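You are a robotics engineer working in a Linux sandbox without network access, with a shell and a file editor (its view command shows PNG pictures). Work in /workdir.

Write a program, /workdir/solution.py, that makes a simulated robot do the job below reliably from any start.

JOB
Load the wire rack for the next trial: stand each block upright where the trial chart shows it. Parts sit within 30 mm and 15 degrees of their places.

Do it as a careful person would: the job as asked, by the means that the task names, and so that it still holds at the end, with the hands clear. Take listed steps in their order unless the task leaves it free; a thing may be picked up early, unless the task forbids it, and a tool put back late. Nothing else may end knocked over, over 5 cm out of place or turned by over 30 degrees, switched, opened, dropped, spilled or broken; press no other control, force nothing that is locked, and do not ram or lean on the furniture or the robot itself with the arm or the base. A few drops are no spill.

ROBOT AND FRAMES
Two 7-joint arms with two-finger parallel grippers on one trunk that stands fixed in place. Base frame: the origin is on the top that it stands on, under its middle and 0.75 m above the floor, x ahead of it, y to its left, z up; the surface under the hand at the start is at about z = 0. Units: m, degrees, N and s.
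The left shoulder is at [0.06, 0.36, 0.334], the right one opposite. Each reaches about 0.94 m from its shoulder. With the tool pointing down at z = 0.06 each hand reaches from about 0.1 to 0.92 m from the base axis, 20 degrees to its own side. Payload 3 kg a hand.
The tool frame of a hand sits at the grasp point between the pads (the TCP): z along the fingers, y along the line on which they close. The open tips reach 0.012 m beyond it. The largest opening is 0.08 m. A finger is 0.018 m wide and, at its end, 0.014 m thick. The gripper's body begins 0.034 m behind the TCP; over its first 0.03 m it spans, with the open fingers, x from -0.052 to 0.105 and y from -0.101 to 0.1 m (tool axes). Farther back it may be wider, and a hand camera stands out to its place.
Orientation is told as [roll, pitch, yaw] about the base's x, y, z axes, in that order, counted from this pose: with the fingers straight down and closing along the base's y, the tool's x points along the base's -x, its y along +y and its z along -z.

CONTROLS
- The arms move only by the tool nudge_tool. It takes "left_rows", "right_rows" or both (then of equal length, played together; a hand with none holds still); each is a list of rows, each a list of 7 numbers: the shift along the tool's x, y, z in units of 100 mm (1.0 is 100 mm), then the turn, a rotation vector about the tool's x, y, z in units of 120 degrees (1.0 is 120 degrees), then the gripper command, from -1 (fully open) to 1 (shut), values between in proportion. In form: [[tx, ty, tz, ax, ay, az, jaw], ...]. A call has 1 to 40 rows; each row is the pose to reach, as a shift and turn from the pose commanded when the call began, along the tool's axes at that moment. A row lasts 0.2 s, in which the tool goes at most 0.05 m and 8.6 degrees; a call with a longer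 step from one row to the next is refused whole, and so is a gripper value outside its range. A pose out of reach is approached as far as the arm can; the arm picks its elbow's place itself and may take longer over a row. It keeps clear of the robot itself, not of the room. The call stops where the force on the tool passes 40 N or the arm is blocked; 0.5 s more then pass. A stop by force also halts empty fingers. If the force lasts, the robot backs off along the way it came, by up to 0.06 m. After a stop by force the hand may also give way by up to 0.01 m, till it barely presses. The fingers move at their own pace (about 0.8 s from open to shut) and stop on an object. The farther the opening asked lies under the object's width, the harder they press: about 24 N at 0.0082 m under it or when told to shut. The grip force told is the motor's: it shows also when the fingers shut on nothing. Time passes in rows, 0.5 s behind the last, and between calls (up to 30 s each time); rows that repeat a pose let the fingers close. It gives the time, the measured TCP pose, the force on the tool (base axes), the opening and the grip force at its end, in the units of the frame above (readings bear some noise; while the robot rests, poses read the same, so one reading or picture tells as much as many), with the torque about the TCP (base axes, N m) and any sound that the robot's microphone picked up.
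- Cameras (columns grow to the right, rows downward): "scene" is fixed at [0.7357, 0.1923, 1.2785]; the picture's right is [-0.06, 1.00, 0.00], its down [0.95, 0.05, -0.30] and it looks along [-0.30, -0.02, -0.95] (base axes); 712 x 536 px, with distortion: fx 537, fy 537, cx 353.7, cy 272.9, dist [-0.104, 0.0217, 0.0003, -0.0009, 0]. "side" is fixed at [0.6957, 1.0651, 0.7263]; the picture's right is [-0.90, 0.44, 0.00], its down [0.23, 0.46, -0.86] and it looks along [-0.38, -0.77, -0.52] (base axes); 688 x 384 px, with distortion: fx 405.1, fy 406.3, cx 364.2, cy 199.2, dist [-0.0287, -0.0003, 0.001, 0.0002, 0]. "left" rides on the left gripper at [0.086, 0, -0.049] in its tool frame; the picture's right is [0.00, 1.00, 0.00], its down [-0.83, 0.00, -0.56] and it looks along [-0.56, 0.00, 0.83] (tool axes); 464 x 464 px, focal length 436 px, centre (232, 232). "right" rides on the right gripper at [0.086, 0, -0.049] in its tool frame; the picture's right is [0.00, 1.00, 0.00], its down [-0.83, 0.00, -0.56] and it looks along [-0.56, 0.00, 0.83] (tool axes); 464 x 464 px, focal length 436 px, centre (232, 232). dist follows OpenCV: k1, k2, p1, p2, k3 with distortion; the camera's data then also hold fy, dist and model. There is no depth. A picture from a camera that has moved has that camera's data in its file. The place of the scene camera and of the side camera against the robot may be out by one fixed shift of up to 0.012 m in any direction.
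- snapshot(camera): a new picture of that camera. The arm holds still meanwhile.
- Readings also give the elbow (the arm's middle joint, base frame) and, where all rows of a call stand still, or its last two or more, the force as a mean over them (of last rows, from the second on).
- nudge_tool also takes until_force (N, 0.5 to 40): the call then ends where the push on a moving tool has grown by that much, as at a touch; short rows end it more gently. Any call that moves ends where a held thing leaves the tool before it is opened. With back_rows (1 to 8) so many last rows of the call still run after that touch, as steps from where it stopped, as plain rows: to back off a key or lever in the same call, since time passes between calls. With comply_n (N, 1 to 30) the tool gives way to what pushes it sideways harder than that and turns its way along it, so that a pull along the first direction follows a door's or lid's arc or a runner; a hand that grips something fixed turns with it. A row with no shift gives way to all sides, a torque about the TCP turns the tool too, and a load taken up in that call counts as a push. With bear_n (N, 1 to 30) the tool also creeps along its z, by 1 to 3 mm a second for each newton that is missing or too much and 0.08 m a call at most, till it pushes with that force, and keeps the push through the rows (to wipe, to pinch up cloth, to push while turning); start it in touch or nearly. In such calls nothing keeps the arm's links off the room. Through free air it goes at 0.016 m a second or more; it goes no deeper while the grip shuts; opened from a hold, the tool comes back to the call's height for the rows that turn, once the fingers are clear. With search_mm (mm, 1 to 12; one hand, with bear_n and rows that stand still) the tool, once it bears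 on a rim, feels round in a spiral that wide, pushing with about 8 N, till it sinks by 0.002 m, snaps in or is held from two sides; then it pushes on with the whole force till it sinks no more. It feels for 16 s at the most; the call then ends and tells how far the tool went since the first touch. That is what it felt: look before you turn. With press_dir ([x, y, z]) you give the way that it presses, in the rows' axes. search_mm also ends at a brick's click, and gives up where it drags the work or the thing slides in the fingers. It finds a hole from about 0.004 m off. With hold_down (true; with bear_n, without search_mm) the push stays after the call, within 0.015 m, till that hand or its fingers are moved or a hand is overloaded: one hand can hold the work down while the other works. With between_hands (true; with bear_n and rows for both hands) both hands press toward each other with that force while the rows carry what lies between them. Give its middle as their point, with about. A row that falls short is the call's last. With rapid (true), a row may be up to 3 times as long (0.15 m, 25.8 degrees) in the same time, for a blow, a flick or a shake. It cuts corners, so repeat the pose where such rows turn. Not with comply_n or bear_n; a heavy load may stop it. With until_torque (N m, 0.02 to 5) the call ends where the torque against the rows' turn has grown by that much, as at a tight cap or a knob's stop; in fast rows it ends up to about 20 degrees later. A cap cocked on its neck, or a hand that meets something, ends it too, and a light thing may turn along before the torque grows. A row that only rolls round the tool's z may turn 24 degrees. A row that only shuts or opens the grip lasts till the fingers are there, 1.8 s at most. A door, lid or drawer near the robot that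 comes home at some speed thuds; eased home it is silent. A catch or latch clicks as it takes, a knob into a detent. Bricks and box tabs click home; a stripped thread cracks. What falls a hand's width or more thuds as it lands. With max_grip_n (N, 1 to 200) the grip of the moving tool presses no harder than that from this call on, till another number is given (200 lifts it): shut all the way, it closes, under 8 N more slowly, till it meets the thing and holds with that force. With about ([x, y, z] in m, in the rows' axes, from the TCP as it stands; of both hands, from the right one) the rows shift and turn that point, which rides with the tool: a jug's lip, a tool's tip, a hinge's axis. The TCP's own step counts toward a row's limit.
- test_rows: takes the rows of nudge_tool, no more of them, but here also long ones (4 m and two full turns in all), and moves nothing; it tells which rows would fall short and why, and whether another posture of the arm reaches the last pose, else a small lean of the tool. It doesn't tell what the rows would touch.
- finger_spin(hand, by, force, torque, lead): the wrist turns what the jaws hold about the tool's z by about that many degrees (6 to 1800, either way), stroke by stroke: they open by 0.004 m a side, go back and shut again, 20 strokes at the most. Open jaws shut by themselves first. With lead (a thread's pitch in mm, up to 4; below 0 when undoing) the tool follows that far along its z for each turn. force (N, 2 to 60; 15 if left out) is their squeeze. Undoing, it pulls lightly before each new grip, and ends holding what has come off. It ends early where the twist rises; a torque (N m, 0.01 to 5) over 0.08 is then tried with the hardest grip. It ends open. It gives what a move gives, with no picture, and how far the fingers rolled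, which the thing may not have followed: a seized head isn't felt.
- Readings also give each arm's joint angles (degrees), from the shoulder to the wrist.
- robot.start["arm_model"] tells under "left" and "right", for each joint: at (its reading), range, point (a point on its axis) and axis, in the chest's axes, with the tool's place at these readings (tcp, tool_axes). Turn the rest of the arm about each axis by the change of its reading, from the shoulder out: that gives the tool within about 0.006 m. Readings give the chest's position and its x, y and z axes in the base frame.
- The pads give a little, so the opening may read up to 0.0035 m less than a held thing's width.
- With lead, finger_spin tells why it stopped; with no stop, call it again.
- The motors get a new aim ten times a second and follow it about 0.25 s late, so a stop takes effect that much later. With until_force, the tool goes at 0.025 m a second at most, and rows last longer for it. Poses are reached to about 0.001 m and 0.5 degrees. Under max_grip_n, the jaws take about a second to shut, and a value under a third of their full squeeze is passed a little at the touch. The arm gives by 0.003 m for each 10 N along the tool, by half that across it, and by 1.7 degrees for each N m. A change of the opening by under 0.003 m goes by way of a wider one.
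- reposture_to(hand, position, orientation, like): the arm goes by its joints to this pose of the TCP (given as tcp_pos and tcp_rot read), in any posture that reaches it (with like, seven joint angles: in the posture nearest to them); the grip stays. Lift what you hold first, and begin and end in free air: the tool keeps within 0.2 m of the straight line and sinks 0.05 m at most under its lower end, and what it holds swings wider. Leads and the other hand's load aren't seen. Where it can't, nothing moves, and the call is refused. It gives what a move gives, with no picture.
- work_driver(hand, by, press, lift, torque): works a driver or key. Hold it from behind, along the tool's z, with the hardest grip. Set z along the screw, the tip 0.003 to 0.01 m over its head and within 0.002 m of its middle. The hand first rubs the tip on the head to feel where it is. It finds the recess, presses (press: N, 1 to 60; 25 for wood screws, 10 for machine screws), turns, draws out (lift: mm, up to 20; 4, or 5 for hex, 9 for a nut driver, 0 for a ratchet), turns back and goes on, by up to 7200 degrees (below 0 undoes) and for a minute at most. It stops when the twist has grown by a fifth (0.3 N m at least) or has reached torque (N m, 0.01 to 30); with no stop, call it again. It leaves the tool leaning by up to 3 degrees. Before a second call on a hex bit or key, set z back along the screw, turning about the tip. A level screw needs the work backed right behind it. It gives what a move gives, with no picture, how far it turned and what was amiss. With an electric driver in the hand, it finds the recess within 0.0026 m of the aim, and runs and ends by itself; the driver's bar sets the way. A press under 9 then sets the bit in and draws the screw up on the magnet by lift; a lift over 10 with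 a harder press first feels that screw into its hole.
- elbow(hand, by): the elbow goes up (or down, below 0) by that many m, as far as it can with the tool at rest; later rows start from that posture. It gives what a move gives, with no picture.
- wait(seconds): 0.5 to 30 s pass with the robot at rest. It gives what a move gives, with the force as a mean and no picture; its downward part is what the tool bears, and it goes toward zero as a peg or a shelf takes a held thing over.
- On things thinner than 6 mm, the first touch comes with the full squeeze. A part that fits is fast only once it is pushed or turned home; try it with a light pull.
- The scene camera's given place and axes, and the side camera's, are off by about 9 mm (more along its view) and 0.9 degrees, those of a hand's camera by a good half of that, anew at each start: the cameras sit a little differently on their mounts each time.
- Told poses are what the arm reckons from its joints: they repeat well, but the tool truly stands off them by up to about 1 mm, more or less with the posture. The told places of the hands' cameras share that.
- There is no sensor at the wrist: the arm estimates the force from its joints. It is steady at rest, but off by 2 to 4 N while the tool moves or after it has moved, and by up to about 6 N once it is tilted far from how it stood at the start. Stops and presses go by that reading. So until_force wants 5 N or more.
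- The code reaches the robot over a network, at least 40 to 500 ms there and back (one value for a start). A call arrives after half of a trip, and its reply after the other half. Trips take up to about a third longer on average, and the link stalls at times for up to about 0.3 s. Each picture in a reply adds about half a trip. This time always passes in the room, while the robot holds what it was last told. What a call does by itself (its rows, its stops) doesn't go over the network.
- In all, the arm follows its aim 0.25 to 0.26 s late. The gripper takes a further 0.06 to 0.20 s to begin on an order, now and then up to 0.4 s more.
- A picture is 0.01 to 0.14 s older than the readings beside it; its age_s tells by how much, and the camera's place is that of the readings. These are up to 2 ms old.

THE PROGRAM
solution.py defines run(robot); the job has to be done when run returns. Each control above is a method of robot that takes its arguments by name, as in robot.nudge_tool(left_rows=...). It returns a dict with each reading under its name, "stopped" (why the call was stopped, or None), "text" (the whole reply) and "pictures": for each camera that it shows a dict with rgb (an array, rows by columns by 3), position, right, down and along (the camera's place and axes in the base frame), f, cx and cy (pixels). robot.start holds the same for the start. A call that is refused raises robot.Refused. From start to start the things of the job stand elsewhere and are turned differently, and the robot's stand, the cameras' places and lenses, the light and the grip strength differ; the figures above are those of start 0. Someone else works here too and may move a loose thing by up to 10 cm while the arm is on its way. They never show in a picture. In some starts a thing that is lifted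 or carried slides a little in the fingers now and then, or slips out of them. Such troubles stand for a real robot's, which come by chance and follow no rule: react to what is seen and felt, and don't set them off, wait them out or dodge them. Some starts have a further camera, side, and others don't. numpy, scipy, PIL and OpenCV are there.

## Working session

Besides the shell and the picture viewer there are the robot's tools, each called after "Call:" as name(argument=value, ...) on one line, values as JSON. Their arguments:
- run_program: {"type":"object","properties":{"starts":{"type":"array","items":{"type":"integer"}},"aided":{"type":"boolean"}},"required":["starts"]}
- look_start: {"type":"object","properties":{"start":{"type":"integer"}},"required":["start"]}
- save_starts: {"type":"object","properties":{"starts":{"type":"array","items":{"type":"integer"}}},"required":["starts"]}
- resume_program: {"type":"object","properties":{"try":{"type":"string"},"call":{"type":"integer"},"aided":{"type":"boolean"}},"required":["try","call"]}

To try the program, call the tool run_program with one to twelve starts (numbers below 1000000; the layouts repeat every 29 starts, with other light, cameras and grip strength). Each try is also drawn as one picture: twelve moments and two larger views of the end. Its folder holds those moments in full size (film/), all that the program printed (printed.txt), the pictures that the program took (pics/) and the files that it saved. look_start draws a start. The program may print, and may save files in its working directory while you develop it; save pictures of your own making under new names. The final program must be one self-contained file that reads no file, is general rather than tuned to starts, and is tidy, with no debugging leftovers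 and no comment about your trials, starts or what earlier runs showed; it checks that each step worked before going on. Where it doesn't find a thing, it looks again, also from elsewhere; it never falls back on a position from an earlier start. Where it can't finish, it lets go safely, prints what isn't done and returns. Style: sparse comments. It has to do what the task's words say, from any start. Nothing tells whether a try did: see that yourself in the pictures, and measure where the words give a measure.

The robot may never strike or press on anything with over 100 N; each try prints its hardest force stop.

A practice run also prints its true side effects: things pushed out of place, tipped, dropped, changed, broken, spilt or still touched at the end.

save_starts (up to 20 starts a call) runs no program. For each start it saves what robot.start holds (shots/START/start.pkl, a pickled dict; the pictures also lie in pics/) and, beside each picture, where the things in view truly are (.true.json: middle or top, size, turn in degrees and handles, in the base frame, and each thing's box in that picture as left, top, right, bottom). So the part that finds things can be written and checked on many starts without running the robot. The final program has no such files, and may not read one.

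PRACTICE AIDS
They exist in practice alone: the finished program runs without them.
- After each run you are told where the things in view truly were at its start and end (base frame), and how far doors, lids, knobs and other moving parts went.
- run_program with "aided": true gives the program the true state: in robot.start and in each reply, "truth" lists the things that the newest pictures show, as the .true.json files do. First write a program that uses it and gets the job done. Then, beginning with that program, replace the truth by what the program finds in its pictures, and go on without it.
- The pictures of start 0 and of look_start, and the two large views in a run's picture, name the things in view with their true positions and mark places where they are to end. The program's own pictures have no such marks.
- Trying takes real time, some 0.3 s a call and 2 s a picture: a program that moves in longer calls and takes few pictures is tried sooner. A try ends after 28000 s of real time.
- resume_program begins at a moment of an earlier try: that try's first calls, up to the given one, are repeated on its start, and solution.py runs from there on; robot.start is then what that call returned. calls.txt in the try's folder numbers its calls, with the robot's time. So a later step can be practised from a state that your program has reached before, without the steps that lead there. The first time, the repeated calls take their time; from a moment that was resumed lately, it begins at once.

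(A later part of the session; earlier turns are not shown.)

```bash
cd /workdir; cat src/e_plan.py src/f_body.py
```

```text
# ---------------------------------------------------------------- planning moves

FREE_EASE = 1.5
ON_TRACK = 0.06


class Room:
    """What an arm has to keep clear of: boxes, and a grid of the distances to them and to the other arm."""
    LOW, STEP, SHAPE, FAR = np.array([-0.4, -1.0, -0.025]), 0.0125, (112, 168, 84), 0.13

    def __init__(self, boxes, balls=(), base=None):
        self.boxes = list(boxes) + (base.boxes if base else [span((-2, -2, -1), (2, 2, 0))])
        self.ticks = [low + self.STEP * np.arange(n) for low, n in zip(self.LOW, self.SHAPE)]
        self.grid = np.array(base.grid if base else np.broadcast_to(np.minimum(self.ticks[2], self.FAR), self.SHAPE),
                             np.float32)
        for box, radius in [(b, 0) for b in boxes] + [(Box(c, half=(0, 0, 0)), r) for c, r in balls]:
            reach = abs(box.axes) @ box.half + radius + self.FAR
            cells = tuple(slice(*np.searchsorted(t, (c - r, c + r))) for t, c, r in zip(self.ticks, box.centre, reach))
            x, y, z = np.ix_(*((t[k] - c).astype(np.float32) for t, k, c in zip(self.ticks, cells, box.centre)))
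            square = sum(np.maximum(abs(a * x + b * y + c * z) - h, 0) ** 2
                         for (a, b, c), h in zip(box.axes.T.tolist(), box.half.tolist()))
            np.minimum(self.grid[cells], np.sqrt(square) - radius, out=self.grid[cells])

    def distance(self, points):
        cells = ((points - self.LOW) / self.STEP).reshape(-1, 3).T
        return map_coordinates(self.grid, cells, order=1, mode="nearest").reshape(points.shape[:-1])


class Mover:
    """An arm in a room, with or without a load (a box in the tool's frame)."""

    def __init__(self, arm, room, load=None):
        self.arm, self.room, self.load = arm, room, load
        self.hand = arm.hand_balls
        if load is not None:
            centres = load.world(CORNERS * (0.011, 0.011, 0.033))
            self.hand = np.vstack([self.hand, np.column_stack([np.vstack([centres, load.centre]), [0.027] * 8 + [0.038]])])

    def ease(self, q, with_hand=True):
        """How much room each posture has, in units of the least that is needed."""
        origins, axes = self.arm.frames(q)
        links = self.arm.balls(origins, axes)
        hand = origins[..., 7, None, :] + self.hand[:, :3] @ inverse(axes[..., 7, :, :])
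        spare = (self.room.distance(links[..., 3:, :]) - BALL_RADII[3:]).min(-1)
        if with_hand:
            spare = np.minimum(spare, (self.room.distance(hand) - self.hand[:, 3]).min(-1))
        near, far = links[..., :SHOULDER_BALLS, :], np.concatenate([links[..., WRIST_BALLS:, :], hand], -2)
        apart = np.sqrt(abs(dot(near, near)[..., None] + dot(far, far)[..., None, :] - 2 * near @ inverse(far)))
        own = (apart - BALL_RADII[:SHOULDER_BALLS, None] - np.r_[BALL_RADII[WRIST_BALLS:], self.hand[:, 3]]).min((-1, -2))
        return np.minimum(np.minimum(spare / 0.011, own / 0.015), self.arm.slack(q) / np.radians(6))

    def ease_along(self, q, P, R):
        """The least ease of the links on tool paths whose gaps round the hand are known, and the last postures."""
        track, jumps = self.arm.follow(q, P, R)
        return np.where(jumps.any(1), 0, self.ease(track, False).min(1)), track[:, -1]


def strain(ease):
    return 4 / np.maximum(ease, 0.1) ** 2


class Goal:
    """Tool paths that lead from free air to where the work is, and the postures from which they succeed."""

    def __init__(self, mover, P, R, costs=None, most=700):
        """P and R run from the work outward."""
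        self.mover, self.P, self.R = mover, P, R
        self.costs = np.zeros(len(P)) if costs is None else costs
        shared = P.shape[1] > 1
        first = mover.arm.postures(P[0, 0], R[0, 0]) if shared and len(P) else None
        found = [first if shared else mover.arm.postures(p[0], r[0], 24) for p, r in zip(P, R)]
        q = np.vstack(found + [np.zeros((0, 7))])
        which = np.repeat(np.arange(len(P)), [len(f) for f in found])
        keep = RANDOM.permutation(np.flatnonzero(mover.ease(q, False) >= 1))[:most]
        q, which = q[keep], which[keep]
        ease, q = mover.ease_along(q, P[which], R[which])
        ease = np.where(mover.ease(q) >= FREE_EASE + 0.1, ease, 0)
        good = ease >= 1.05
        self.q, self.which = q[good], which[good]
        self.onward, self.tree = None, None
        self.effort = self.price(self.q, self.which, ease[good])

    def price(self, q, which, ease):
        low_elbow = 3 * np.maximum(0.5 - self.mover.arm.elbow_height(q), 0)
        return strain(ease) + self.costs[which] + low_elbow + self.way_on(q)

    def way_on(self, q):
        if self.onward is None:
            return 0
        return (1.5 * norm(q[:, None] - self.onward.q) + self.onward.effort).min(1)

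    def lead_to(self, goal):
        """Prefers the postures that are close to those of the next goal."""
        self.onward = goal
        self.effort = self.effort + self.way_on(self.q)

    def __bool__(self):
        return len(self.q) > 0


def ways_out(p, R, up, sheltered, count):
    """Random tool paths away from a grip pose: upward, or first backward from under a shelf."""
    side = unit(R[:, 1] - (R[:, 1] @ up) * up)
    back = np.cross(up, side)
    lean = np.degrees(np.arctan2(-R[:, 2] @ back, -R[:, 2] @ up))
    if sheltered and lean < 0:
        side, back, lean = -side, -back, -lean
    # back, aside, up, share of the lean taken back, swing
    low, high = np.array([[(0.06, 0, 0.016, 0, 0), (0.10, -0.07, 0.02, 0, -15), (0.11, -0.14, 0.03, 0.1, -35)],
                          [(0.07, 0, 0.03, 0.35, 0), (0.15, 0.07, 0.08, 0.9, 15), (0.19, 0.14, 0.17, 1.1, 35)]]
                         if sheltered else
                         [[(0, 0, 0.045, 0, 0), (-0.01, -0.01, 0.085, 0, -8), (-0.03, -0.05, 0.13, 0, -25)],
                          [(0.004, 0, 0.05, 0.15, 0), (0.04, 0.01, 0.12, 0.7, 8), (0.1, 0.05, 0.19, 1.1, 25)]])
    shares = np.clip(RANDOM.random((count, 1, 5)) + RANDOM.normal(0, 0.15, (count, 3, 5)), 0, 1)
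    keys = np.concatenate([np.tile([[0] * 5, [0, 0, 0.014, 0, 0]], (count, 1, 1)), low + shares * (high - low)], 1)
    knots, steps = [0, 1, 6, 11, 16], np.arange(17)
    keys = np.array([np.interp(steps, knots, row) for row in np.eye(5)]).T @ keys
    swing, untilt = np.radians(keys[..., 4:]), np.radians(keys[..., 3:4] * lean)
    return p + keys[..., :3] @ np.array([back, side, up]), from_rotvec(swing * up) @ from_rotvec(untilt * side) @ R


def hand_room(mover, P, R, block, opening):
    """For paths from a block outward, the room round the hand, empty and loaded, in units of what is needed."""
    needed = np.interp(np.arange(P.shape[1]), [0, 3, 12], [0.004, 0.005, 0.014])
    boxes = [b for b in mover.room.boxes if b.distance(block.centre) < 0.45]
    hand = mover.arm.hand(opening)
    gaps = swept_gaps(hand, P, R, boxes)
    brushes = swept_gaps(hand, P, R, [block], 0.01).min(1) < min(0.004, opening / 2 - block.half[0] - 0.001)
    if P.shape[1] > 1:
        neighbours = [b for b in boxes if isinstance(b, Block) and gap_between(b, block) < 0.012]
        others = [b for b in boxes if b not in neighbours]
        gaps[:, 1:] = np.minimum(gaps[:, 1:], swept_gaps([mover.load], P[:, 1:], R[:, 1:], others))
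        for neighbour in neighbours:
            beside = swept_gaps([mover.load], P, R, [neighbour])
            brushes |= beside.min(1) < np.minimum(beside[:, 0] - 0.001, 0.005)
    return np.where(brushes, 0, (gaps / needed).min(1))


def station(mover, p, R, block, opening, sheltered, in_view=False, count=40):
    """The ways to and from a grip pose on a resting block."""
    if hand_room(mover, p[None, None], R[None, None], block, opening)[0] < 1:
        return None
    if not (mover.ease(mover.arm.postures(p, R), False) > 1.05).any():
        return None
    P, Rs = ways_out(p, R, block.level.axes[:, 2], sheltered, 5 * count)
    eye = P[:, -1] + Rs[:, -1] @ CAMERA_AT
    off = angle_between(block.centre - eye, Rs[:, -1] @ CAMERA_AXES[:, 2])
    outer = P[:, -1, None] + mover.hand[:, :3] @ inverse(Rs[:, -1])
    free = (mover.room.distance(outer) - mover.hand[:, 3]).min(1) > 0.018
    keep = np.flatnonzero(free & (off < (15 if in_view else 180)))[:count]
    if not len(keep):
        return None
    P, Rs, off = P[keep], Rs[keep], off[keep]
    room = hand_room(mover, P, Rs, block, opening)
    good = room >= 1
    costs = strain(room) / 2 + 2 * norm(P[:, -1] - p) + 0.3 * (off > 18)
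    return Goal(mover, P[good], Rs[good], costs[good], 18 * count) or None


class Node:
    """A posture in a tree of moves. Its track leads from its parent to it; `aim` is a node of the other tree."""

    def __init__(self, q, parent=None, track=None, cost=0.0, swivel=False, aim=None, which=None):
        self.q, self.parent, self.track, self.cost, self.swivel, self.aim = q, parent, track, cost, swivel, aim
        self.which = parent.which if parent else which
        self.tries = 0

    def root(self):
        return self.parent.root() if self.parent else self


def reach_out(mover, parents, targets, aims):
    """Leads the tool the way of straight joint moves toward some postures, as far as it can go."""
    arm, starts = mover.arm, np.array([n.q for n in parents])
    P, R = arm.tool(starts[:, None] + np.linspace(0, 1, 9)[:, None] * (targets - starts)[:, None])
    turns = norm(to_rotvec(inverse(R[:, :-1]) @ R[:, 1:])).max(1)
    counts = np.ceil(np.max([norm(np.diff(P, axis=1)).max(1) * 8 / 0.04, turns * 8 / 0.125,
                             abs(targets - starts).max(1) / 0.13], 0) + 1e-6).astype(int)
    tracks = np.repeat(starts[:, None], counts.max() + 1, 1)
    prices, done, live = np.zeros(tracks.shape[:2]), np.zeros(len(starts), int), np.arange(len(starts))
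    at, at_first = P[:, 0], mover.ease(starts)
    for t in range(1, counts.max() + 1):
        p, R = arm.tool(starts[live] + (t / counts[live])[:, None] * (targets - starts)[live])
        before = tracks[live, t - 1]
        q = arm.step(arm.step(before, p, R), p, R)
        ease = mover.ease(q)
        tilt = 0 if mover.load is None else 1 - R[:, 2] @ mover.load.axes[:, 2]
        low = 8 * np.maximum(0.24 - p[:, 2], 0)
        prices[live, t] = (norm(q - before) + 3 * norm(p - at[live])) * (0.6 + strain(ease) + tilt + low)
        fine = (ease >= np.minimum(FREE_EASE, at_first[live] + 0.1 * (t - 2))) & (abs(q - before).max(1) < 0.22)
        live = live[fine]
        at[live], tracks[live, t], done[live] = p[fine], q[fine], t
        live = live[counts[live] > t]
        if not len(live):
            break
    whole = done == counts
    return [Node(track[n], parent, track[:n + 1], parent.cost + 0.3 + price[:n + 1].sum(), aim=aim if ok else None)
            for parent, track, price, n, ok, aim in zip(parents, tracks, prices, done - 2 * ~whole, whole, aims)
            if ok or n > 2]


def swivel(mover, parents):
    """Swings the elbow up and down with the tool at rest. Returns the nodes along each swing."""
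    arm = mover.arm
    parents = [n for n in parents for _ in (1, -1)]
    way, track = np.tile([1, -1], len(parents) // 2), [np.array([n.q for n in parents])]
    p, R = arm.tool(track[0])
    start = height = arm.elbow_height(track[0])
    live, swings = np.ones(len(parents), bool), [[] for _ in parents]
    while live.any() and len(track) < 32:
        q = track[-1]
        rise = (arm.elbow_height(q[:, None] + 1e-3 * np.eye(7)) - height[:, None]) / 1e-3
        q = arm.step(q + 0.08 * unit(arm.step(q, p, R, unit(rise) * way[:, None]) - arm.step(q, p, R)), p, R)
        height, before = arm.elbow_height(q), height
        ease, slope = mover.ease(q), (height - before) * way / 0.08
        live &= (ease >= FREE_EASE) & (slope > 0.012)
        track.append(q)
        for i in np.flatnonzero(live & (abs(height - start) > 0.006)):
            cost = parents[i].cost + 0.7 + 0.05 * len(track) + 0.02 / slope[i]
            swings[i].append(Node(q[i], parents[i], np.array([track[0][i], q[i]]), cost, True, parents[i].aim))
    return swings


def draw_by(costs, spread):
    """An index along the last axis, the cheaper the likelier."""
    return (RANDOM.gumbel(size=costs.shape) - costs / spread).argmax(-1)


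def detours(arm, starts, aims, spread):
    """Random postures on the way to some aims, many of them with the hand raised."""
    count = len(starts)
    q = starts + RANDOM.uniform(0, 0.7, (count, 1)) * (aims - starts)
    q += RANDOM.normal(0, 1, (count, 7)) * RANDOM.uniform(0.1, spread, (count, 1))
    lift = np.outer(RANDOM.random(count) < 0.6, 0.04 * UP)
    for _ in range(3):
        p, R = arm.tool(q)
        q = arm.step(q, p + lift, R)
    return np.clip(q, arm.low + (0.25, 0.25, 0.25, 0.12, 0.25, 0.2, 0.25), arm.high - 0.25)


def leads_in(mover, goal, q, node, least):
    """Whether the moves from a node into a goal keep their room when they begin at the posture q."""
    while node.parent:
        if node.swivel:
            q = node.parent.q
        else:
            planned = node.track[None, -2::-1]
            track, jumps = mover.arm.follow(q[None], *mover.arm.tool(planned))
            if jumps.any() or (mover.ease(track) < np.minimum(mover.ease(planned) - 0.3, least + 0.2)).any():
                return False
            q = track[0, -1]
        node = node.parent
    return mover.ease_along(q[None], goal.P[[node.which], ::-1], goal.R[[node.which], ::-1])[0][0] >= least


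def route(mover, q, goal, laps=30, width=64):
    """Grows trees of moves from a posture and from a goal till they meet.

    Returns a node at that posture whose parents lead into the goal, or None."""
    arm = mover.arm
    goal.tree = goal.tree or [Node(q, cost=c, which=k) for q, c, k in zip(goal.q, goal.effort, goal.which)]
    start, best, best_cost, spare_laps = Node(q), None, np.inf, 3
    (p, R), (P, Rs) = arm.tool(q), arm.tool(np.array([n.q for n in goal.tree]))
    here = np.flatnonzero((norm(P - p) < 0.005) & (abs(Rs - R).max((1, 2)) < 0.03))
    start.aim = min((goal.tree[i] for i in here), key=lambda n: norm(n.q - q), default=None)
    ahead = [start]
    for lap in range(laps):
        forward = lap % 2 == 0
        mine, theirs = (ahead, goal.tree) if forward else (goal.tree, ahead)
        (own, own_costs), (other, other_costs) = (
            (np.array([n.q for n in tree]), np.array([n.cost + 0.4 * n.tries for n in tree])) for tree in (mine, theirs))
        to_go = 2.5 * np.sqrt(abs(dot(own, own)[:, None] + dot(other, other) - 2 * own @ other.T)) + other_costs
        picks = draw_by(np.tile(own_costs + to_go.min(1), (width, 1)), 0.6 + 0.03 * lap)
        aims = draw_by(to_go[picks], 0.5 + 0.02 * lap)
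        stray = RANDOM.random(width) < 0.5
        targets = np.where(stray[:, None], detours(arm, own[picks], other[aims], 0.45 + 0.02 * lap), other[aims])
        new = reach_out(mover, [mine[i] for i in picks], targets, [None if s else theirs[i] for s, i in zip(stray, aims)])
        for i in set(picks):
            mine[i].tries += 1
        met = [n for n in new + [start] * (lap == 0) if n.aim]
        closest = sorted(met, key=lambda n: n.cost + n.aim.cost + norm(n.q - n.aim.q))[:10]
        swings = swivel(mover, [n for n in closest + [mine[i] for i in set(picks[:4])] if not n.swivel] or [mine[0]])
        met += [n for swing in swings for n in swing if n.aim]
        mine += new + [n for swing in swings for n in swing[3::5]]
        pairs = [(n, n.aim) if forward else (n.aim, n) for n in met if abs(n.q - n.aim.q).max() < ON_TRACK]
        ends = [n for n in met if forward and not n.aim.parent]
        if ends:
            which, there = np.array([n.aim.which for n in ends]), np.array([n.q for n in ends])
            ease = mover.ease_along(there, goal.P[which, ::-1], goal.R[which, ::-1])[0]
            efforts = goal.price(there, which, ease)
            pairs += [(n, Node(n.q, cost=c, which=k)) for n, c, k, e in zip(ends, efforts, which, ease) if e >= 1.05]
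        pairs = sorted((pair for pair in pairs if pair[0].root() is start), key=lambda pair: pair[0].cost + pair[1].cost)
        for node, chain in pairs[:6]:
            if node.cost + chain.cost < best_cost and leads_in(mover, goal, node.q, chain, 1):
                best, best_cost = (node, chain), node.cost + chain.cost
        spare_laps -= best is not None
        if spare_laps < 0 or best and start.aim:
            break
    if best is None:
        return None
    node, chain = best
    goal.tree.append(chain)
    while node.parent:
        chain = Node(node.parent.q, chain, node.track[::-1], chain.cost + node.cost - node.parent.cost, node.swivel)
        goal.tree.append(chain)
        node = node.parent
    return chain


# ---------------------------------------------------------------- driving the robot

class Halted(Exception):
    """A move ended before its last row."""


class Body:
    def __init__(self, robot):
        self.robot, self.state = robot, robot.start
        self.arms = {name: Arm(name, robot.start) for name in SIDES}
        self.mounts = {name: np.zeros(6) for name in SIDES}
        self.jaw = dict.fromkeys(SIDES, -1.0)

    def other(self, arm):
        return self.arms[SIDES[arm.name == "left"]]

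    def posture(self, arm):
        return arm.posture(self.state[arm.name + "_joint angles"])

    def pose(self, arm):
        return np.array(self.state[arm.name + "_tcp_pos"]), turn("xyz", self.state[arm.name + "_tcp_rot"]) @ TOOL_DOWN

    def gap(self, arm):
        return self.state[arm.name + "_finger_gap"]

    def balls(self, arm, hand=True):
        p, R = self.pose(arm)
        balls = list(zip(arm.balls(*arm.frames(self.posture(arm))), BALL_RADII))
        return balls + list(zip(p + arm.hand_balls[:, :3] @ R.T, arm.hand_balls[:, 3])) * hand

    def move(self, arm, P, R, pace=0.045, **options):
        """Takes the tool through some poses, by at most `pace` metres a row."""
        poses = [self.pose(arm)]
        for p1, R1 in zip(P, R):
            p0, R0 = poses[-1]
            twist = to_rotvec(R0.T @ R1)
            count = int(max(norm(p1 - p0) / pace, norm(twist) / min(0.14, 5 * pace))) + 1
            poses += [(p0 + t * (p1 - p0), R0 @ from_rotvec(t * twist)) for t in np.arange(1, count + 1) / count]
        for first in range(1, len(poses), 38):
            p0, R0 = self.pose(arm)
            rows = [[*((p - p0) @ R0 * 10).tolist(), *(np.degrees(to_rotvec(R0.T @ r)) / 120).tolist(), self.jaw[arm.name]]
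                    for p, r in poses[first:first + 38]]
            self.state = self.robot.nudge_tool(**{arm.name + "_rows": rows}, **options)
            if self.state["stopped"]:
                raise Halted(self.state["stopped"])
        if norm(self.pose(arm)[0] - poses[-1][0]) > 0.006:
            raise Halted("the arm fell short")

    def grip(self, arm, opening):
        jaw = float(1 - 2 * np.clip(opening / OPEN, 0, 1))
        if jaw != self.jaw[arm.name]:
            self.jaw[arm.name] = jaw
            self.state = self.robot.nudge_tool(**{arm.name + "_rows": [[0, 0, 0, 0, 0, 0, jaw]] * 2})

    def swivel(self, arm, q):
        by = float(arm.elbow_height(q) - arm.elbow_height(self.posture(arm)))
        self.state = self.robot.elbow(hand=arm.name, by=by + 0.004 * np.sign(by))

    def view(self, arm):
        picture = self.robot.snapshot(camera=arm.name)["pictures"][arm.name]
        balls, boxes = [], []
        for a in self.arms.values():
            balls += self.balls(a, hand=False)
            boxes += [b.carried(*self.pose(a)) for b in a.hand(self.gap(a))] + a.column
        return View(arm.name, picture, self.mounts[arm.name], balls, boxes)

    def travel(self, goal, node=None):
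        """Brings the tool to the outer end of one of a goal's paths. Returns that path, or None."""
        mover, arm = goal.mover, goal.mover.arm
        for _ in range(24):
            q = self.posture(arm)
            if not node or not leads_in(mover, goal, q, node, 0.75):
                node = route(mover, q, goal) or route(mover, q, goal)
            if not node:
                break
            if not node.parent:
                return goal.P[node.which], goal.R[node.which]
            if node.swivel:
                self.swivel(arm, node.parent.q)
            else:
                self.move(arm, *arm.tool(node.track[-2::-1]))
            node = node.parent
        return None
```

```bash
cd /workdir; cat src/g_bench.py src/h_job.py
```

```text
# ---------------------------------------------------------------- keeping track of the table

# camera place, heading and angle from straight down, for the left arm; the right arm mirrors them
OVERVIEW = [((0.28, 0.22, 0.68), 80, 30), ((0.30, 0.13, 0.70), 0, 0), ((0.24, 0.2, 0.70), 0, 28),
            ((0.24, 0.42, 0.70), -20, 28), ((0.30, 0.35, 0.70), 0, 0), ((0.28, 0.55, 0.68), -90, 30),
            ((0.30, 0.56, 0.70), 0, 0)]
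CLUTTER = span((-0.1, -1, 0), (1, 1, 0.115))
UNSEEN = [CLUTTER, span((0.43, -0.35, 0), (1, 0.9, 0.52)), span((0.35, -1, 0), (1, 0.1, 0.28)),
          span((-0.1, 0.66, 0), (0.7, 1.1, 0.57))]
BEHIND = span((-1, -2, 0), (-0.25, 2, 0.5))
TABLE_SPOTS = grid_points((0, -0.7), (0.7, 0.9), 0.007)
SHELF_SPOTS = grid_points((-0.06, -0.21), (0.045, 0.21), 0.005)


def camera_pose(eye, heading, angle):
    R = turn("yz", (34.1 - angle, heading)) @ TOOL_DOWN
    return np.array(eye) - R @ CAMERA_AT, R


def outlooks(target, headings, angles, distances):
    """Camera places round a point, and the tool's poses for them."""
    ways = [(target - distance * turn("yz", (-angle, heading)) @ -UP, heading, angle)
            for heading in headings for angle in angles for distance in distances]
    return np.array([way[0] for way in ways]), [camera_pose(*way) for way in ways]


class Bench:
    """What is known of the things on the table, and the looking that keeps it up to date."""

    def __init__(self, robot):
        self.body = Body(robot)
        self.arms = list(self.body.arms.values())
        self.blocks, self.rack, self.chart = [], None, None
        self.tiles = [Panel(0.015, 0.018) for _ in TILES]
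        self.busy = set(self.arms)
        self.furnish()

    def furnish(self):
        boxes = UNSEEN
        if self.rack:
            boxes = self.rack.boxes() + self.rack.furniture() + self.chart.boxes()
            boxes += [CLUTTER] * (len(self.blocks) < len(TILES))
        self.fixed = Room(boxes + STAND + [BEHIND] + [b for arm in self.arms for b in arm.column])

    def room(self, arm=None, without=None):
        balls = self.body.balls(self.body.other(arm)) if arm else ()
        return Room(self.besides(without), balls, self.fixed)

    def besides(self, block):
        return [b for b in self.blocks if b is not block]

    def screens(self, block=None):
        """What may stand between a camera and a block."""
        return self.besides(block) + self.rack.boxes() + self.chart.boxes()[1:]

    # -------- moving an empty hand

    def go_to(self, arm, poses, costs=None, alone=True):
        """Takes an empty hand to one of some poses in free air."""
        P, R = (np.array(v)[:, None] for v in zip(*poses))
        goal = Goal(Mover(arm, self.room(None if alone else arm)), P, R, costs)
        if not goal:
            return False
        if alone:
            self.park(self.body.other(arm))
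            goal.mover = Mover(arm, self.room(arm))
        self.busy.add(arm)
        return self.body.travel(goal) is not None

    def park(self, arm):
        if arm in self.busy:
            self.go_to(arm, [((x, arm.side * 0.52, 0.66), turn("z", arm.side * a) @ TOOL_DOWN)
                             for x in (0.26, 0.32) for a in (-30, 0, 30)], alone=False)
            self.busy.discard(arm)

    def rise(self, arm):
        """Lifts a hand from wherever it starts to above all that may stand on the table."""
        p, R = self.body.pose(arm)
        inward = unit((arm.shoulder - p) * (1, 1, 0))
        mover = Mover(arm, Room([]))
        for slant in (0, 0.3, 0.6, 1):
            P = p + np.linspace(0, max(0.63 - p[2], 0), 12)[:, None] * (UP + slant * inward)
            if mover.ease_along(self.body.posture(arm)[None], P[None], np.tile(R, (1, 12, 1, 1)))[0] > 1.5:
                return self.body.move(arm, P[-1:], [R])

    # -------- looking

    def look(self, target, poses, costs):
        """A list with a picture from one of some poses, or an empty one if no arm gets there."""
        usable = np.flatnonzero(np.isfinite(costs))
        for arm in sorted(self.arms, key=lambda a: norm(a.shoulder - target) - 0.25 * (a in self.busy)):
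            if len(usable) and self.go_to(arm, [poses[i] for i in usable], costs[usable]):
                return [self.body.view(arm)]
        return []

    def look_at(self, target, headings, angles, distances):
        eyes, poses = outlooks(target, headings, angles, distances)
        free = in_sight(eyes, target + 0.08 * unit(eyes - target), self.screens(), 0.01)
        return self.look(target, poses, np.where(free, 5 * norm(eyes - target), np.inf))

    def overview(self, stray=0):
        """Pictures of the whole table from above, the places varied by up to `stray` metres."""
        views = []
        for arm in self.arms:
            for eye, heading, angle in OVERVIEW:
                eye = np.multiply(eye, (1, arm.side, 1)) + RANDOM.uniform(-stray, stray, 3) * (1, 1, 0.3)
                if self.go_to(arm, [camera_pose(eye, arm.side * heading + a, angle) for a in (0, -20, 20)], np.array([0, 3, 3])):
                    views.append(self.body.view(arm))
        return views

    def shelf_views(self):
        return [view for y in (0.11, -0.11)
                for view in self.look_at(self.rack.world((FRONT, y, -0.08)), range(-30, 31, 15), (55, 65, 75), (0.38, 0.44))]

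    def survey(self):
        """Finds the cameras' mounts, the rack, the chart and the blocks. Returns whether it found the first three."""
        views = []
        for arm in self.arms:
            self.rise(arm)
        for stray in (0, 0.06, 0.1):
            views += self.overview(stray)
            calibrate(views, self.body.mounts)
            self.blocks = []
            self.accept(views, propose(Outliner(views, 2), TABLE, TABLE_SPOTS, False, 20))
            refine(views, self.blocks, reaches=(5, 4, 3, 2, 2), mounts=self.body.mounts)
            (rack, rack_score), (chart, chart_score) = find_rack(views), find_chart(views)
            self.scores = rack_score, chart_score
            if rack_score > 0.38 and chart_score > 0.55:
                self.rack, self.chart = rack, chart
                self.discover(views)
                self.furnish()
                self.read_chart(views)
                self.identify(views)
                return True
        return False

    def accept(self, views, likely):
        """Takes on those of some likely blocks whose outlines show."""
        rated, solid = [], STAND + [b for arm in self.arms for b in arm.column[:1]]
        for block in likely:
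            found, shown = refine(views, [block], self.blocks, (6, 4, 3, 2, 2))
            rated.append(found[0] * shown[0] / (shown[0] + 0.15))
        for i in np.argsort(rated)[::-1]:
            free = all(gap_between(likely[i], b) > -0.005 for b in self.blocks + solid)
            if rated[i] > 0.62 and free and len(self.blocks) < len(TILES):
                self.blocks.append(likely[i])

    def discover(self, views):
        if len(self.blocks) < len(TILES):
            outliner = Outliner(views, lambda view: 1.3 / max(view.origin[2], 0.25), self.blocks)
            self.accept(views, [block for level in [TABLE] + self.rack.shelves for lying in (False, True) for block in
                                propose(outliner, level, TABLE_SPOTS if level is TABLE else SHELF_SPOTS, lying, 5)])

    def read_chart(self, views):
        heading = self.chart.place[2] + 90
        views = views + self.look_at(self.chart.centre, heading + np.arange(-45, 46, 15), (30, 45, 60), (0.4, 0.46, 0.52))
        for view in views:
            for tile, at in zip(self.tiles, self.chart.world(TILES)):
                tile.study(Box(at, self.chart.axes), view, self.blocks + [self.rack])

    def inspect(self, block, views):
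        """Looks at a block from nearby till two of its sides have been seen sharply."""
        block.sides = [Panel(0.02, 0.03) for _ in range(4)]
        screens, frames = self.screens(block), side_frames(block)
        eyes, poses = outlooks(block.centre, range(0, 360, 15), (35, 50, 62, 75), (0.2, 0.24))
        offered = np.array([side.sharpness_from(frame, eyes, views[0].focal[0], screens)
                            for side, frame in zip(block.sides, frames)]).T
        new = views
        for _ in range(3):
            for view in new:
                for side, frame in zip(block.sides, frames):
                    side.study(frame, view, screens)
            known = np.array([side.sharpness for side in block.sides])
            now, then = (np.sort(np.minimum(s, 1.2 * SHARP_ENOUGH))[..., 2:].sum(-1) for s in (known, np.maximum(known, offered)))
            if np.sort(known)[2] >= SHARP_ENOUGH:
                break
            new = self.look(block.centre, poses, np.where(then > now + 0.2, 12 * (then.max() - then), np.inf))
            views += new

    def identify(self, views):
        for block in sorted(self.blocks, key=lambda b: b.centre[1]):
            self.inspect(block, views)


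# ---------------------------------------------------------------- the job

RELEASE_OPENING = 0.064
# opening, the hand's shift and turn against the block's faces (the fingers set it straight), price
GRIPS = [(0.076, 0, 0, 0), (0.067, 0, 0, 0.5)]
TIGHT_GRIPS = [(opening, way * aside, way * twist, price) for opening, aside, twist, price in
               ((0.074, 0.005, 0, 1), (0.074, 0, 10, 1.5), (0.078, -0.004, 10, 2), (0.08, 0, 20, 3)) for way in (1, -1)]


def grip_pose(block, lean):
    """The tool's pose on a block, leaning by some degrees from the block's top toward its -x side."""
    x = np.interp(abs(lean), (0, 25, 55, 60, 90), (0, 0.006, 0.011, 0.012, 0.004)) * -np.sign(lean)
    down = np.interp(abs(lean), (0, 25, 60, 90), (0.022, 0.018, 0.018, 0.035))
    return block.world((x, 0, block.half[2] - down)), block.axes @ turn("y", -lean) @ TOOL_DOWN


def holding(place, load):
    """The tool's pose at which a load stands in a place."""
    R = place.axes @ load.axes.T
    return place.centre - R @ load.centre, R


def bend(P, R, p, r):
    """A path whose inner end is moved to the pose (p, r)."""
    share = np.interp(np.arange(len(P)), (0, 8, len(P) - 1), (1, 1, 0))[:, None]
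    return P + share * (p - P[0]), from_rotvec(share * to_rotvec(r @ R[0].T)) @ R


class Pick:
    """A grip on a block: the tool's pose in the block's frame, and the ways to it."""

    def __init__(self, block, goal, opening, price):
        self.block, self.goal, self.opening, self.price = block, goal, opening, price
        self.arm, self.load = goal.mover.arm, goal.mover.load
        self.tool = Box(goal.P[0, 0], goal.R[0, 0]).seen_from(block.centre, block.axes)


class Drop:
    """A place for a load, and the ways to it."""

    def __init__(self, place, goal, price):
        self.place, self.goal, self.price = place, goal, price
        self.cost = price + goal.effort.min()


class Job(Bench):
    def sheltered(self, block):
        return block.level in self.rack.shelves[1:]

    # -------- choosing what to move

    def slot_places(self, slot, half):
        """Poses in which a block is in a slot, each with a price. The outer ones leave the hand room at the posts."""
        shelf, across = self.rack.shelves[slot // 4], (1.5 - slot % 4) / 1.5
        if slot < 4:
            ways = [(SLOT_DEPTH, 0.15, yaw, 0) for yaw in (0, 90, -90)]
        elif abs(across) == 1:
            ways = [(SLOT_DEPTH, 0.141, 5, 0), (SLOT_DEPTH, 0.137, 0, 0.5), (-0.011, 0.137, 0, 2)]
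        else:
            ways = [(SLOT_DEPTH, 0.141, 0, 0), (-0.01, 0.141, 0, 1.5), (-0.01, 0.141, 5, 2), (-0.01, 0.141, -5, 2)]
        return [(Block(shelf.world((x, y * across, half[2])), shelf.axes @ turn("z", yaw * np.sign(across)), shelf, half),
                 price) for x, y, yaw, price in ways]

    def best_drop(self, mover, places, count=40):
        """The cheapest of some places for a load, or None."""
        best, others = None, [b for b in mover.room.boxes if isinstance(b, Block)]
        for place, price in places:
            if (not best or price + 1.5 < best.cost) and all(gap_between(place, b) > 0.003 for b in others):
                goal = station(mover, *holding(place, mover.load), place, RELEASE_OPENING, self.sheltered(place), count=count)
                if goal and (not best or price + goal.effort.min() < best.cost):
                    best = Drop(place, goal, price)
        return best

    def picks(self, mover, block, grips):
        """For each face of a block the first of some grips that works."""
        for face in range(4):
            for opening, aside, twist, price in grips:
                held = block.turned("z", 90 * face)
                held = Box(held.world((0, aside, 0)), held.axes @ turn("z", twist))
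                goal = station(mover, *holding(held, mover.load), block, opening, self.sheltered(block), True)
                if goal:
                    yield Pick(block, goal, opening, price)
                    break

    def mover_for(self, arm, room, block, lean):
        return Mover(arm, room, block.seen_from(*grip_pose(block, lean)))

    def leans(self, block, slot):
        return (57, 61, 53) if slot >= 4 or self.sheltered(block) or not block.upright() else (0, 25)

    def grips(self, block):
        return GRIPS + TIGHT_GRIPS * (block.level is not TABLE)

    def direct(self, block):
        """Transfers of a block straight to its slot, and the drops that can set it there."""
        room, transfers, able = self.room(without=block), [], []
        for arm in self.arms:
            for lean in self.leans(block, block.slot):
                mover = self.mover_for(arm, room, block, lean)
                drop = self.best_drop(mover, self.slot_places(block.slot, block.half))
                if drop:
                    able.append(drop)
                    own = [self.transfer(pick, drop) for pick in self.picks(mover, block, self.grips(block))]
                    transfers += own
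                    if any(cost < 9 for cost, _, _ in own):
                        break
        return transfers, sorted(able, key=lambda drop: drop.cost)

    def transfer(self, pick, drop):
        pick.goal.lead_to(drop.goal)
        return pick.price + drop.price + pick.goal.effort.min() + (pick.arm not in self.busy), pick, drop

    def lanes(self, but):
        """The table in front of the bottom slots that are still to fill."""
        return [self.rack.shelves[2].part((-0.25, y - 0.11, 0), (-0.06, y + 0.11, 0.1))
                for b in self.blocks if b is not but and b.slot >= 8 and not self.in_place(b)
                for y in [0.094 * (9.5 - b.slot)]]

    def free_spots(self, block, count):
        """Random upright places on the table with room round them, each with a price."""
        y, others, lanes = self.rack.centre[1], [b for b in self.blocks if b is not block], self.lanes(block)
        spots = []
        for x, y in RANDOM.uniform((0.14, y - 0.6), (0.44, min(y + 0.5, 0.75)), (count, 2)):
            spot = Block((x, y, block.half[2]), turn("z", RANDOM.uniform(-100, 100)), TABLE, block.half)
            if min(b.distance(spot.centre) for b in others + self.fixed.boxes[:-1]) > 0.08:
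                spots.append((spot, 1.5 * sum(gap_between(spot, lane) < 0 for lane in lanes) + 2 * norm(spot.centre - block.centre)))
        return sorted(spots, key=lambda s: s[1])

    def staging(self, block, able):
        """Transfers of a block to a spot on the table, if possible one from which it can go on to its slot."""
        room, picks, spots = self.room(without=block), [], []
        for grips in (GRIPS, TIGHT_GRIPS):
            for lean in (0, 25, -25, 57, 61, -50) if block.upright() else (57, 45, -55, -70):
                if len({pick.arm for pick in picks}) < 2 and len(picks) < 3:
                    picks += [pick for arm in self.arms
                              for pick in self.picks(self.mover_for(arm, room, block, lean), block, grips)]
            if picks:
                break
        for spot, price in self.free_spots(block, 150) if picks else ():
            for drop in able[:3]:
                mover = Mover(drop.goal.mover.arm, room, drop.goal.mover.load)
                goal = station(mover, *holding(spot, mover.load), spot, GRIPS[0][0], False, True, 12)
                if goal:
                    goal.lead_to(drop.goal)
                    spots.append((spot, price + drop.price + goal.effort.min()))
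                    break
            if not able:
                spots.append((spot, price))
            if len(spots) >= 10:
                break
        for spot, price in sorted(spots, key=lambda s: s[1]):
            turns = [(spot.turned("z", a), price) for a in (0, 90, -90, 180)]
            drops = {mover: self.best_drop(mover, turns, 12) for mover in {pick.goal.mover for pick in picks}}
            if any(drops.values()):
                return [self.transfer(pick, drops[pick.goal.mover]) for pick in picks if drops[pick.goal.mover]]
        return []

    def in_place(self, block):
        shelf = self.rack.shelves[block.slot // 4]
        x, y, _ = shelf.local(block.centre) - (0, 0.1 * (1.5 - block.slot % 4), 0)
        yaw = angle_between(block.axes[:, 0], shelf.axes[:, 0]) % 90
        return block.level is shelf and block.upright() and np.hypot(x, y) < 0.022 and min(yaw, 90 - yaw) < 11

    def options(self):
        """Possible next transfers, the best first."""
        waiting = sorted((b for b in self.blocks if not self.in_place(b)),
                         key=lambda b: (b.level is TABLE, b.slot // 4, b.slot % 4 in (1, 2), b.slot))
        able = {}
        for block in waiting:
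            transfers, able[block] = self.direct(block)
            yield from sorted(transfers, key=lambda t: t[0])[:2]
        in_lane = {b: any(gap_between(b, lane) < 0 for lane in self.lanes(b)) for b in waiting}
        for block in sorted(waiting, key=lambda b: (b.moves, not able[b], not in_lane[b])):
            if block.moves < 4:
                yield from sorted(self.staging(block, able[block]), key=lambda t: t[0])[:2]

    # -------- moving a block

    def step(self):
        for _, pick, drop in self.options():
            arm = pick.arm
            self.park(self.body.other(arm))
            pick.goal.mover = Mover(arm, self.room(arm))
            drop.goal.mover = Mover(arm, self.room(arm, pick.block), pick.load)
            fetch = route(pick.goal.mover, self.body.posture(arm), pick.goal)
            carry = fetch and route(drop.goal.mover, fetch.root().q, drop.goal)
            if carry:
                self.carry_out(pick, drop, fetch, carry)
                return True
        return False

    def carry_out(self, pick, drop, fetch, carry):
        body, arm, block = self.body, pick.arm, pick.block
        self.busy.add(arm)
        body.grip(arm, pick.opening)
        path = body.travel(pick.goal, fetch)
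        if not path:
            return
        self.tag = "before"
        self.recheck(body.view(arm), block)
        tool = pick.tool.carried(block.centre, block.axes)
        P, R = bend(*path, tool.centre, tool.axes)
        body.move(arm, P[:9:-1], R[:9:-1], 0.03)
        body.move(arm, P[9::-1], R[9::-1], 0.02, until_force=10)
        self.tag = "round"
        body.view(arm)
        body.grip(arm, 0)
        width = body.gap(arm)
        self.tag = "shut"
        body.view(arm)
        load = pick.load
        self.blocks.remove(block)
        body.move(arm, P[1:], R[1:], 0.02)
        self.tag = "lifted"
        body.view(arm)
        path = body.travel(drop.goal, carry)
        self.tag = "carried"
        body.view(arm)
        place = drop.place
        P, R = bend(*path, *holding(Block(place.level.world((*place.level.local(place.centre)[:2], load.half[2])), place.axes, place.level), load))
        up = place.level.axes[:, 2]
        body.move(arm, P[:5:-1], R[:5:-1], 0.02)
        body.move(arm, [*P[5:0:-1], P[0] + 0.005 * up], R[5::-1], 0.02, until_force=10)
        try:
            body.move(arm, [P[0] - 0.003 * up], R[:1], 0.0012, until_force=6)
        except Halted:
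            pass
        self.note = ((body.pose(arm)[0] - P[0]) @ up, body.state[arm.name + "_force"], width)
        body.grip(arm, width + 0.012)
        self.tag = "released"
        body.view(arm)
        body.move(arm, P[1:], R[1:], 0.02)
        block.centre, block.axes, block.level = place.centre, place.axes, place.level
        block.moves += 1
        self.blocks.append(block)
        self.tag = "after"
        self.recheck(body.view(arm), block)

    def work(self):
        self.survey()
        for _ in range(30):
            if all(self.in_place(b) for b in self.blocks) or not self.step():
                break
        for arm in self.arms:
            self.park(arm)


def run(robot):
    Job(robot).work()
```

```bash
cd /workdir; cat dev.py rec.py sim.py vu.py solution.py t29.py; ls runs
```

```text
import glob,os,sys,time
for _f in sorted(glob.glob('/workdir/src/*.py')): exec(compile(open(_f).read(),_f,'exec'))
from vu import load,truth,save,grid,pickle,json
np.set_printoptions(precision=4,suppress=True,linewidth=170)
def views_of(path,s,scene=False):
    S=pickle.load(open(path,'rb')); d=load(s%29); arms=[Arm(h,d) for h in SIDES]
    mounts={c:np.zeros(6) for c in('left','right','scene')}; V=[]
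    for c,r in S:
        if c=='scene' and not scene: continue
        st=r['state']; balls=[];boxes=[]
        for A in arms:
            q=A.posture(st[A.name+'_joint angles']); balls+=list(zip(A.balls(*A.frames(q)),BALL_RADII)); boxes+=[b.carried(*A.tool(q)) for b in A.hand(st[A.name+'_finger_gap'])]+A.column
        V.append(View(c,r['pictures'][c],mounts[c],balls,boxes))
    return V,mounts
def true_blocks(s):
    return [Block(t['centre'],turn('z',t['yaw']),TABLE,np.array(t['size'])/2) for t in truth(s%29) if t['name']=='block']
def draw(v,boxes,fx=1,lines=()):
    im=cv2.resize(v.rgb.astype(np.uint8),None,fx=fx,fy=fx,interpolation=cv2.INTER_CUBIC)
    def px(p): return tuple((((p+0.5)*fx-0.5)*16).round().astype(int).tolist())
    for b in boxes:
        u,d=v.project(b.corners()); f=faces_seen(b.local(v.pose()[0]),b.half)
        if d.min()>0.02:
            for i,j in EDGES[f>0]: cv2.line(im,px(u[i]),px(u[j]),(255,0,255),1,cv2.LINE_AA,4)
    for L in lines:
        u,d=v.project(np.array(L))
        for i in range(len(u)-1):
            if d[i:i+2].min()>0.02: cv2.line(im,px(u[i]),px(u[i+1]),(255,0,0),1,cv2.LINE_AA,4)
    return im
def yaw_of(b): return np.degrees(np.arctan2(b.axes[1,0],b.axes[0,0]))
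def compare(b,T):
    k=np.argmin([norm(t.centre-b.centre) for t in T]); t=T[k]
    return k,((b.centre-t.centre)*1000).round(1),round((yaw_of(b)-yaw_of(t)+45)%90-45,1)
# development harness: records views and calls
from dev import *
import traceback
class Rec:
    def __init__(s,robot): s.r=robot; s.start=robot.start; s.Refused=robot.Refused; s.job=None; s.log=open('log.txt','w',buffering=1); s.state=robot.start; s.n=0
    def __getattr__(s,name):
        def f(**k):
            r=getattr(s.r,name)(**k); s.n+=1
            caller=[fr.name for fr in traceback.extract_stack()[:-1] if '/src/' in fr.filename and not fr.name.startswith('<')]
            if name=='snapshot':
                c=k['camera']; pic=dict(r['pictures'][c]); pic['png']=cv2.imencode('.png',pic.pop('rgb'))[1].tobytes(); J=s.job
                rec=dict(n=s.n,camera=c,pic=pic,state={a:b for a,b in s.state.items() if a not in('pictures','arm_model','truth')},mounts={a:b.copy() for a,b in J.body.mounts.items()},truth=r.get('truth'),tag=(['-']+[c for c in caller if c not in('view','look','look_at')])[-1],callers=caller,
                    blocks=[(b.centre,b.axes,b.half,getattr(b,'slot',None),-1 if b.level is TABLE else int(np.argmin([abs(b.level.centre[2]-x.centre[2]) for x in J.rack.shelves]))) for b in J.blocks],rack=J.rack and J.rack.place,chart=J.chart and J.chart.place,hand=getattr(J,'dev_hand',None))
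                with open('views.pkl','ab') as o: pickle.dump(rec,o)
            else:
                before=s.state; s.state=r; short=False
                if name=='nudge_tool':
                    h='left' if 'left_rows' in k else 'right'; R=turn('xyz',before[h+'_tcp_rot'])@TOOL_DOWN
                    short=norm(before[h+'_tcp_pos']+R@k[h+'_rows'][-1][:3]/10-r[h+'_tcp_pos'])>0.004
                if k.get('until_force',99)<7 and r['stopped'] and 'as was asked' in r['stopped']: pass
                elif r['stopped'] or short: print(s.n,name,caller[-3:],{a:b for a,b in k.items() if 'rows' not in a},r['stopped'] or r['text'][:600],file=s.log)
            return r
        return f
def records(path):
    out=[]
    with open(path+'/views.pkl','rb') as f:
        while True:
            try: out.append(pickle.load(f))
            except EOFError: return out
def rgb_of(r): return cv2.imdecode(np.frombuffer(r['pic']['png'],np.uint8),1)
_d=load(0)
class Fake:
    start=_d
def view_of(r,mounts=None):
    b=Body(Fake); b.state=r['state']; b.mounts=mounts or r['mounts']
    class R_:
        def snapshot(s,camera): return {'pictures':{camera:{**r['pic'],'rgb':rgb_of(r)}}}
    b.robot=R_(); v=b.view(b.arms[r['camera']]); v.body=b; v.arm=b.arms[r['camera']]; return v
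def all_true(s):
    T=[]
    for f in glob.glob(f'/workdir/shots/{s%29}/pics/*.true.json'):
        for t in json.load(open(f))['things']:
            if t['name']=='block' and all(norm(np.array(t['centre'])-c)>0.01 for c in T): T.append(np.array(t['centre']))
    return np.array(T)
# kinematic stand-in for the robot, to check the planner alone
from rec import *
class Sim:
    class Refused(Exception): pass
    def __init__(s,start):
        s.start=load(start); s.arms={h:Arm(h,s.start) for h in SIDES}; s.q={h:s.arms[h].posture(s.start[h+'_joint angles']) for h in SIDES}; s.gap={h:0.08 for h in SIDES}; s.t=0
        s.start={**s.start,**s.reply()}
    def reply(s):
        r={'stopped':None,'time_s':s.t}
        for h,A in s.arms.items():
            p,R=A.tool(s.q[h]); r[h+'_tcp_pos']=p; r[h+'_tcp_rot']=Rotation.from_matrix(R@TOOL_DOWN).as_euler('xyz',degrees=True)
            r[h+'_joint angles']=(np.degrees(s.q[h])-[0,0,0,0,0,180,0])*A.signs; r[h+'_finger_gap']=s.gap[h]; r[h+'_force']=[0,0,0]
        return r
    def nudge_tool(s,**k):
        h='left' if 'left_rows' in k else 'right'; rows=np.array(k[h+'_rows']); A=s.arms[h]; p,R=A.tool(s.q[h]); q=s.q[h][None]
        assert len(rows)<=40 and norm(np.diff(np.vstack([np.zeros(3),rows[:,:3]]),axis=0)).max()<=0.5
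        for r in rows:
            p1,R1=p+R@r[:3]/10,R@from_rotvec(np.radians(r[3:6]*120)); p0,R0=A.tool(q[0]); w=to_rotvec(R1@R0.T)
            for t in (0.5,1,1): q=A.step(q,p0+(p1-p0)*t,from_rotvec(w*t)@R0)
        s.q[h]=q[0]; s.gap[h]=max(0.04*(1-rows[-1,6]),0.052); s.t+=1+0.2*len(rows); return s.reply()
    def elbow(s,hand,by):
        A=s.arms[hand]; q=s.q[hand][None]; p,R=A.tool(q); z=A.elbow_height(q)+by
        for _ in range(200):
            h=A.elbow_height(q)
            if (z-h)*np.sign(by)<0.005: break
            rise=(A.elbow_height(q[:,None]+1e-3*np.eye(7))-h[:,None])/1e-3
            q=A.step(q+0.02*unit(A.step(q,p,R,unit(rise)*np.sign(by))-A.step(q,p,R)),p,R)
        s.q[hand]=q[0]; s.t+=2; return s.reply()
Y0=[.201,.101,.051,.001,.201,.301,.001,.001,.101,.001,.201,.401,.101,.051,.401,.201,.001,None,.201,.001,.001,.151,.101,.001,.201,.101,None,.051,None]
def all_truth(s):
    best=[]
    for f in glob.glob(f'/workdir/shots/{s}/pics/*.true.json'):
        T=[t for t in json.load(open(f))['things'] if t['name']=='block']
        if len(T)>len(best): best=T
    return best
class Dry(Job):
    def survey(s):
        T=all_truth(s.n); y=Y0[s.n] or round(T[7]['centre'][1]-0.149,3)
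        for a in s.arms: s.rise(a)
        for a in s.arms[::-1]: s.park(a)
        s.rack=Rack(0.523,y,0.7)
        for i,t in enumerate(T):
            lv=TABLE if t['centre'][2]<0.1 else s.rack.shelves[1]; x,yy,_=lv.local(t['centre'])
            b=Block(lv.world((x,yy,BLOCK_HALF[2])),lv.axes@turn('z',t['yaw']),lv); b.slot=i; b.moves=0; s.blocks.append(b)
        s.chart=Chart(0.57,y-0.502,-123); s.furnish(); s.out=[]
        s.body.view=lambda arm:None
    def recheck(s,*a): pass
    def carry_out(s,p,d,*a):
        s.out.append(f"{p.block.slot}{p.arm.name[0]}{angle_between(p.load.axes[:,2],-UP):.0f}{'' if d.place.level is not TABLE else '*'}{'!'*int(p.price>=1)}"); super().carry_out(p,d,*a)
if __name__=='__main__':
    for n in map(int,sys.argv[1:]):
        t=time.time(); r=Sim(n); j=Dry(r); j.n=n
        try: j.work()
        except Exception as e: print('EXC',traceback.format_exc()[-300:])
        print(n,round(j.rack.centre[1],2),sum(j.in_place(b) for b in j.blocks),len(j.blocks),f'cpu {time.time()-t:.0f} t {r.t:.0f}',' '.join(j.out),flush=True)
import cv2, numpy as np, pickle, json
def load(s): return pickle.load(open(f'/workdir/shots/{s}/start.pkl','rb'))
def truth(s):
    return json.load(open(f'/workdir/shots/{s}/pics/000_scene.true.json'))['things']
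def save(name,rgb): cv2.imwrite(f'/workdir/v/{name}.png',np.ascontiguousarray(rgb[...,::-1]) if rgb.ndim==3 else rgb)
def grid(ims,n):
    h=max(i.shape[0] for i in ims); w=max(i.shape[1] for i in ims)
    r=(len(ims)+n-1)//n
    o=np.zeros((r*h,n*w,3),np.uint8)
    for k,i in enumerate(ims):
        if i.ndim==2: i=np.dstack([i]*3)
        o[k//n*h:k//n*h+i.shape[0],k%n*w:k%n*w+i.shape[1]]=i
    return o
import sys,os,time
sys.path.insert(0,'/workdir')
from rec import *
def run(robot):
    r=Rec(robot); j=Job(r); r.job=j; ok=j.survey(); j.shelf_views(); j.body.view(j.arms[0])
    print(ok,len(j.blocks),np.round(j.scores,2),[round(float(np.sort([s.sharpness for s in b.sides])[2]),1) for b in j.blocks])
from rec import *
def scene_of(r):
    rack=Rack(*r['rack']); B=[]
    for c,a,h,slot,l in r['blocks']:
        b=Block(c,a,TABLE if l<0 else rack.shelves[l],h); b.slot=slot; B.append(b)
    return rack,Chart(*r['chart']),B
def full_truth(R):
    return next([t for t in r['truth'] if t['name']=='block'] for r in R if sum(t['name']=='block' for t in r['truth'])==12)
if __name__=='__main__':
  D=[]
  for run in sorted(glob.glob('runs/009*')):
    if not os.path.exists(run+'/views.pkl'): continue
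    R=records(run); m=R[-1]['mounts']; rack,chart,B=scene_of(R[-1]); V=[view_of(r,m) for r in R if r['tag']!='shelf_views']
    T=full_truth(R); C=np.array([t['centre'] for t in T])
    tiles=[Panel(0.015,0.018) for _ in TILES]
    for v in V:
        for t,at in zip(tiles,chart.world(TILES)): t.study(Box(at,chart.axes),v,B+[rack])
    S={}
    for b in B:
        sides=[Panel(0.02,0.03) for _ in range(4)]
        for v in V:
            for p,f in zip(sides,side_frames(b)): p.study(f,v,[o for o in B if o is not b]+rack.boxes())
        S[norm(C-b.centre).argmin()]=[(p.sharpness,p.image) for p in sides]
    tags=[r['tag'] for r in R]
    print(run,len(B),len(S),'err',max(norm(C-b.centre).min() for b in B).round(4),{t:tags.count(t) for t in set(tags)},min(t.sharpness for t in tiles).round(1),np.sort([sorted(s[0] for s in S[k])[2] for k in S])[:3].round(1))
    D.append(([t.image for t in tiles],S))
  pickle.dump(D,open('labels.pkl','wb'))
  ims=[]
  for tiles,S in D:
    for k in range(12):
        two=sorted(S[k],key=lambda s:-s[0])[:2]; im=np.zeros((62,114,3),np.uint8)
        im[:36,:30]=tiles[k]; im[:60,31:71]=two[0][1][:60,:40]; im[:60,72:112]=two[1][1][:60,:40]; ims.append(cv2.resize(im,None,fx=1.4,fy=1.4))
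  save('a',grid(ims,12))
002_start4
004_start0
005_start0
006_start0
006_start11
006_start13
006_start3
006_start5
006_start9
007_start0
007_start1
007_start11
007_start5
008_start0
008_start11
008_start13
008_start3
009_start30
009_start31
009_start33
009_start36
009_start37
009_start39
009_start43
```

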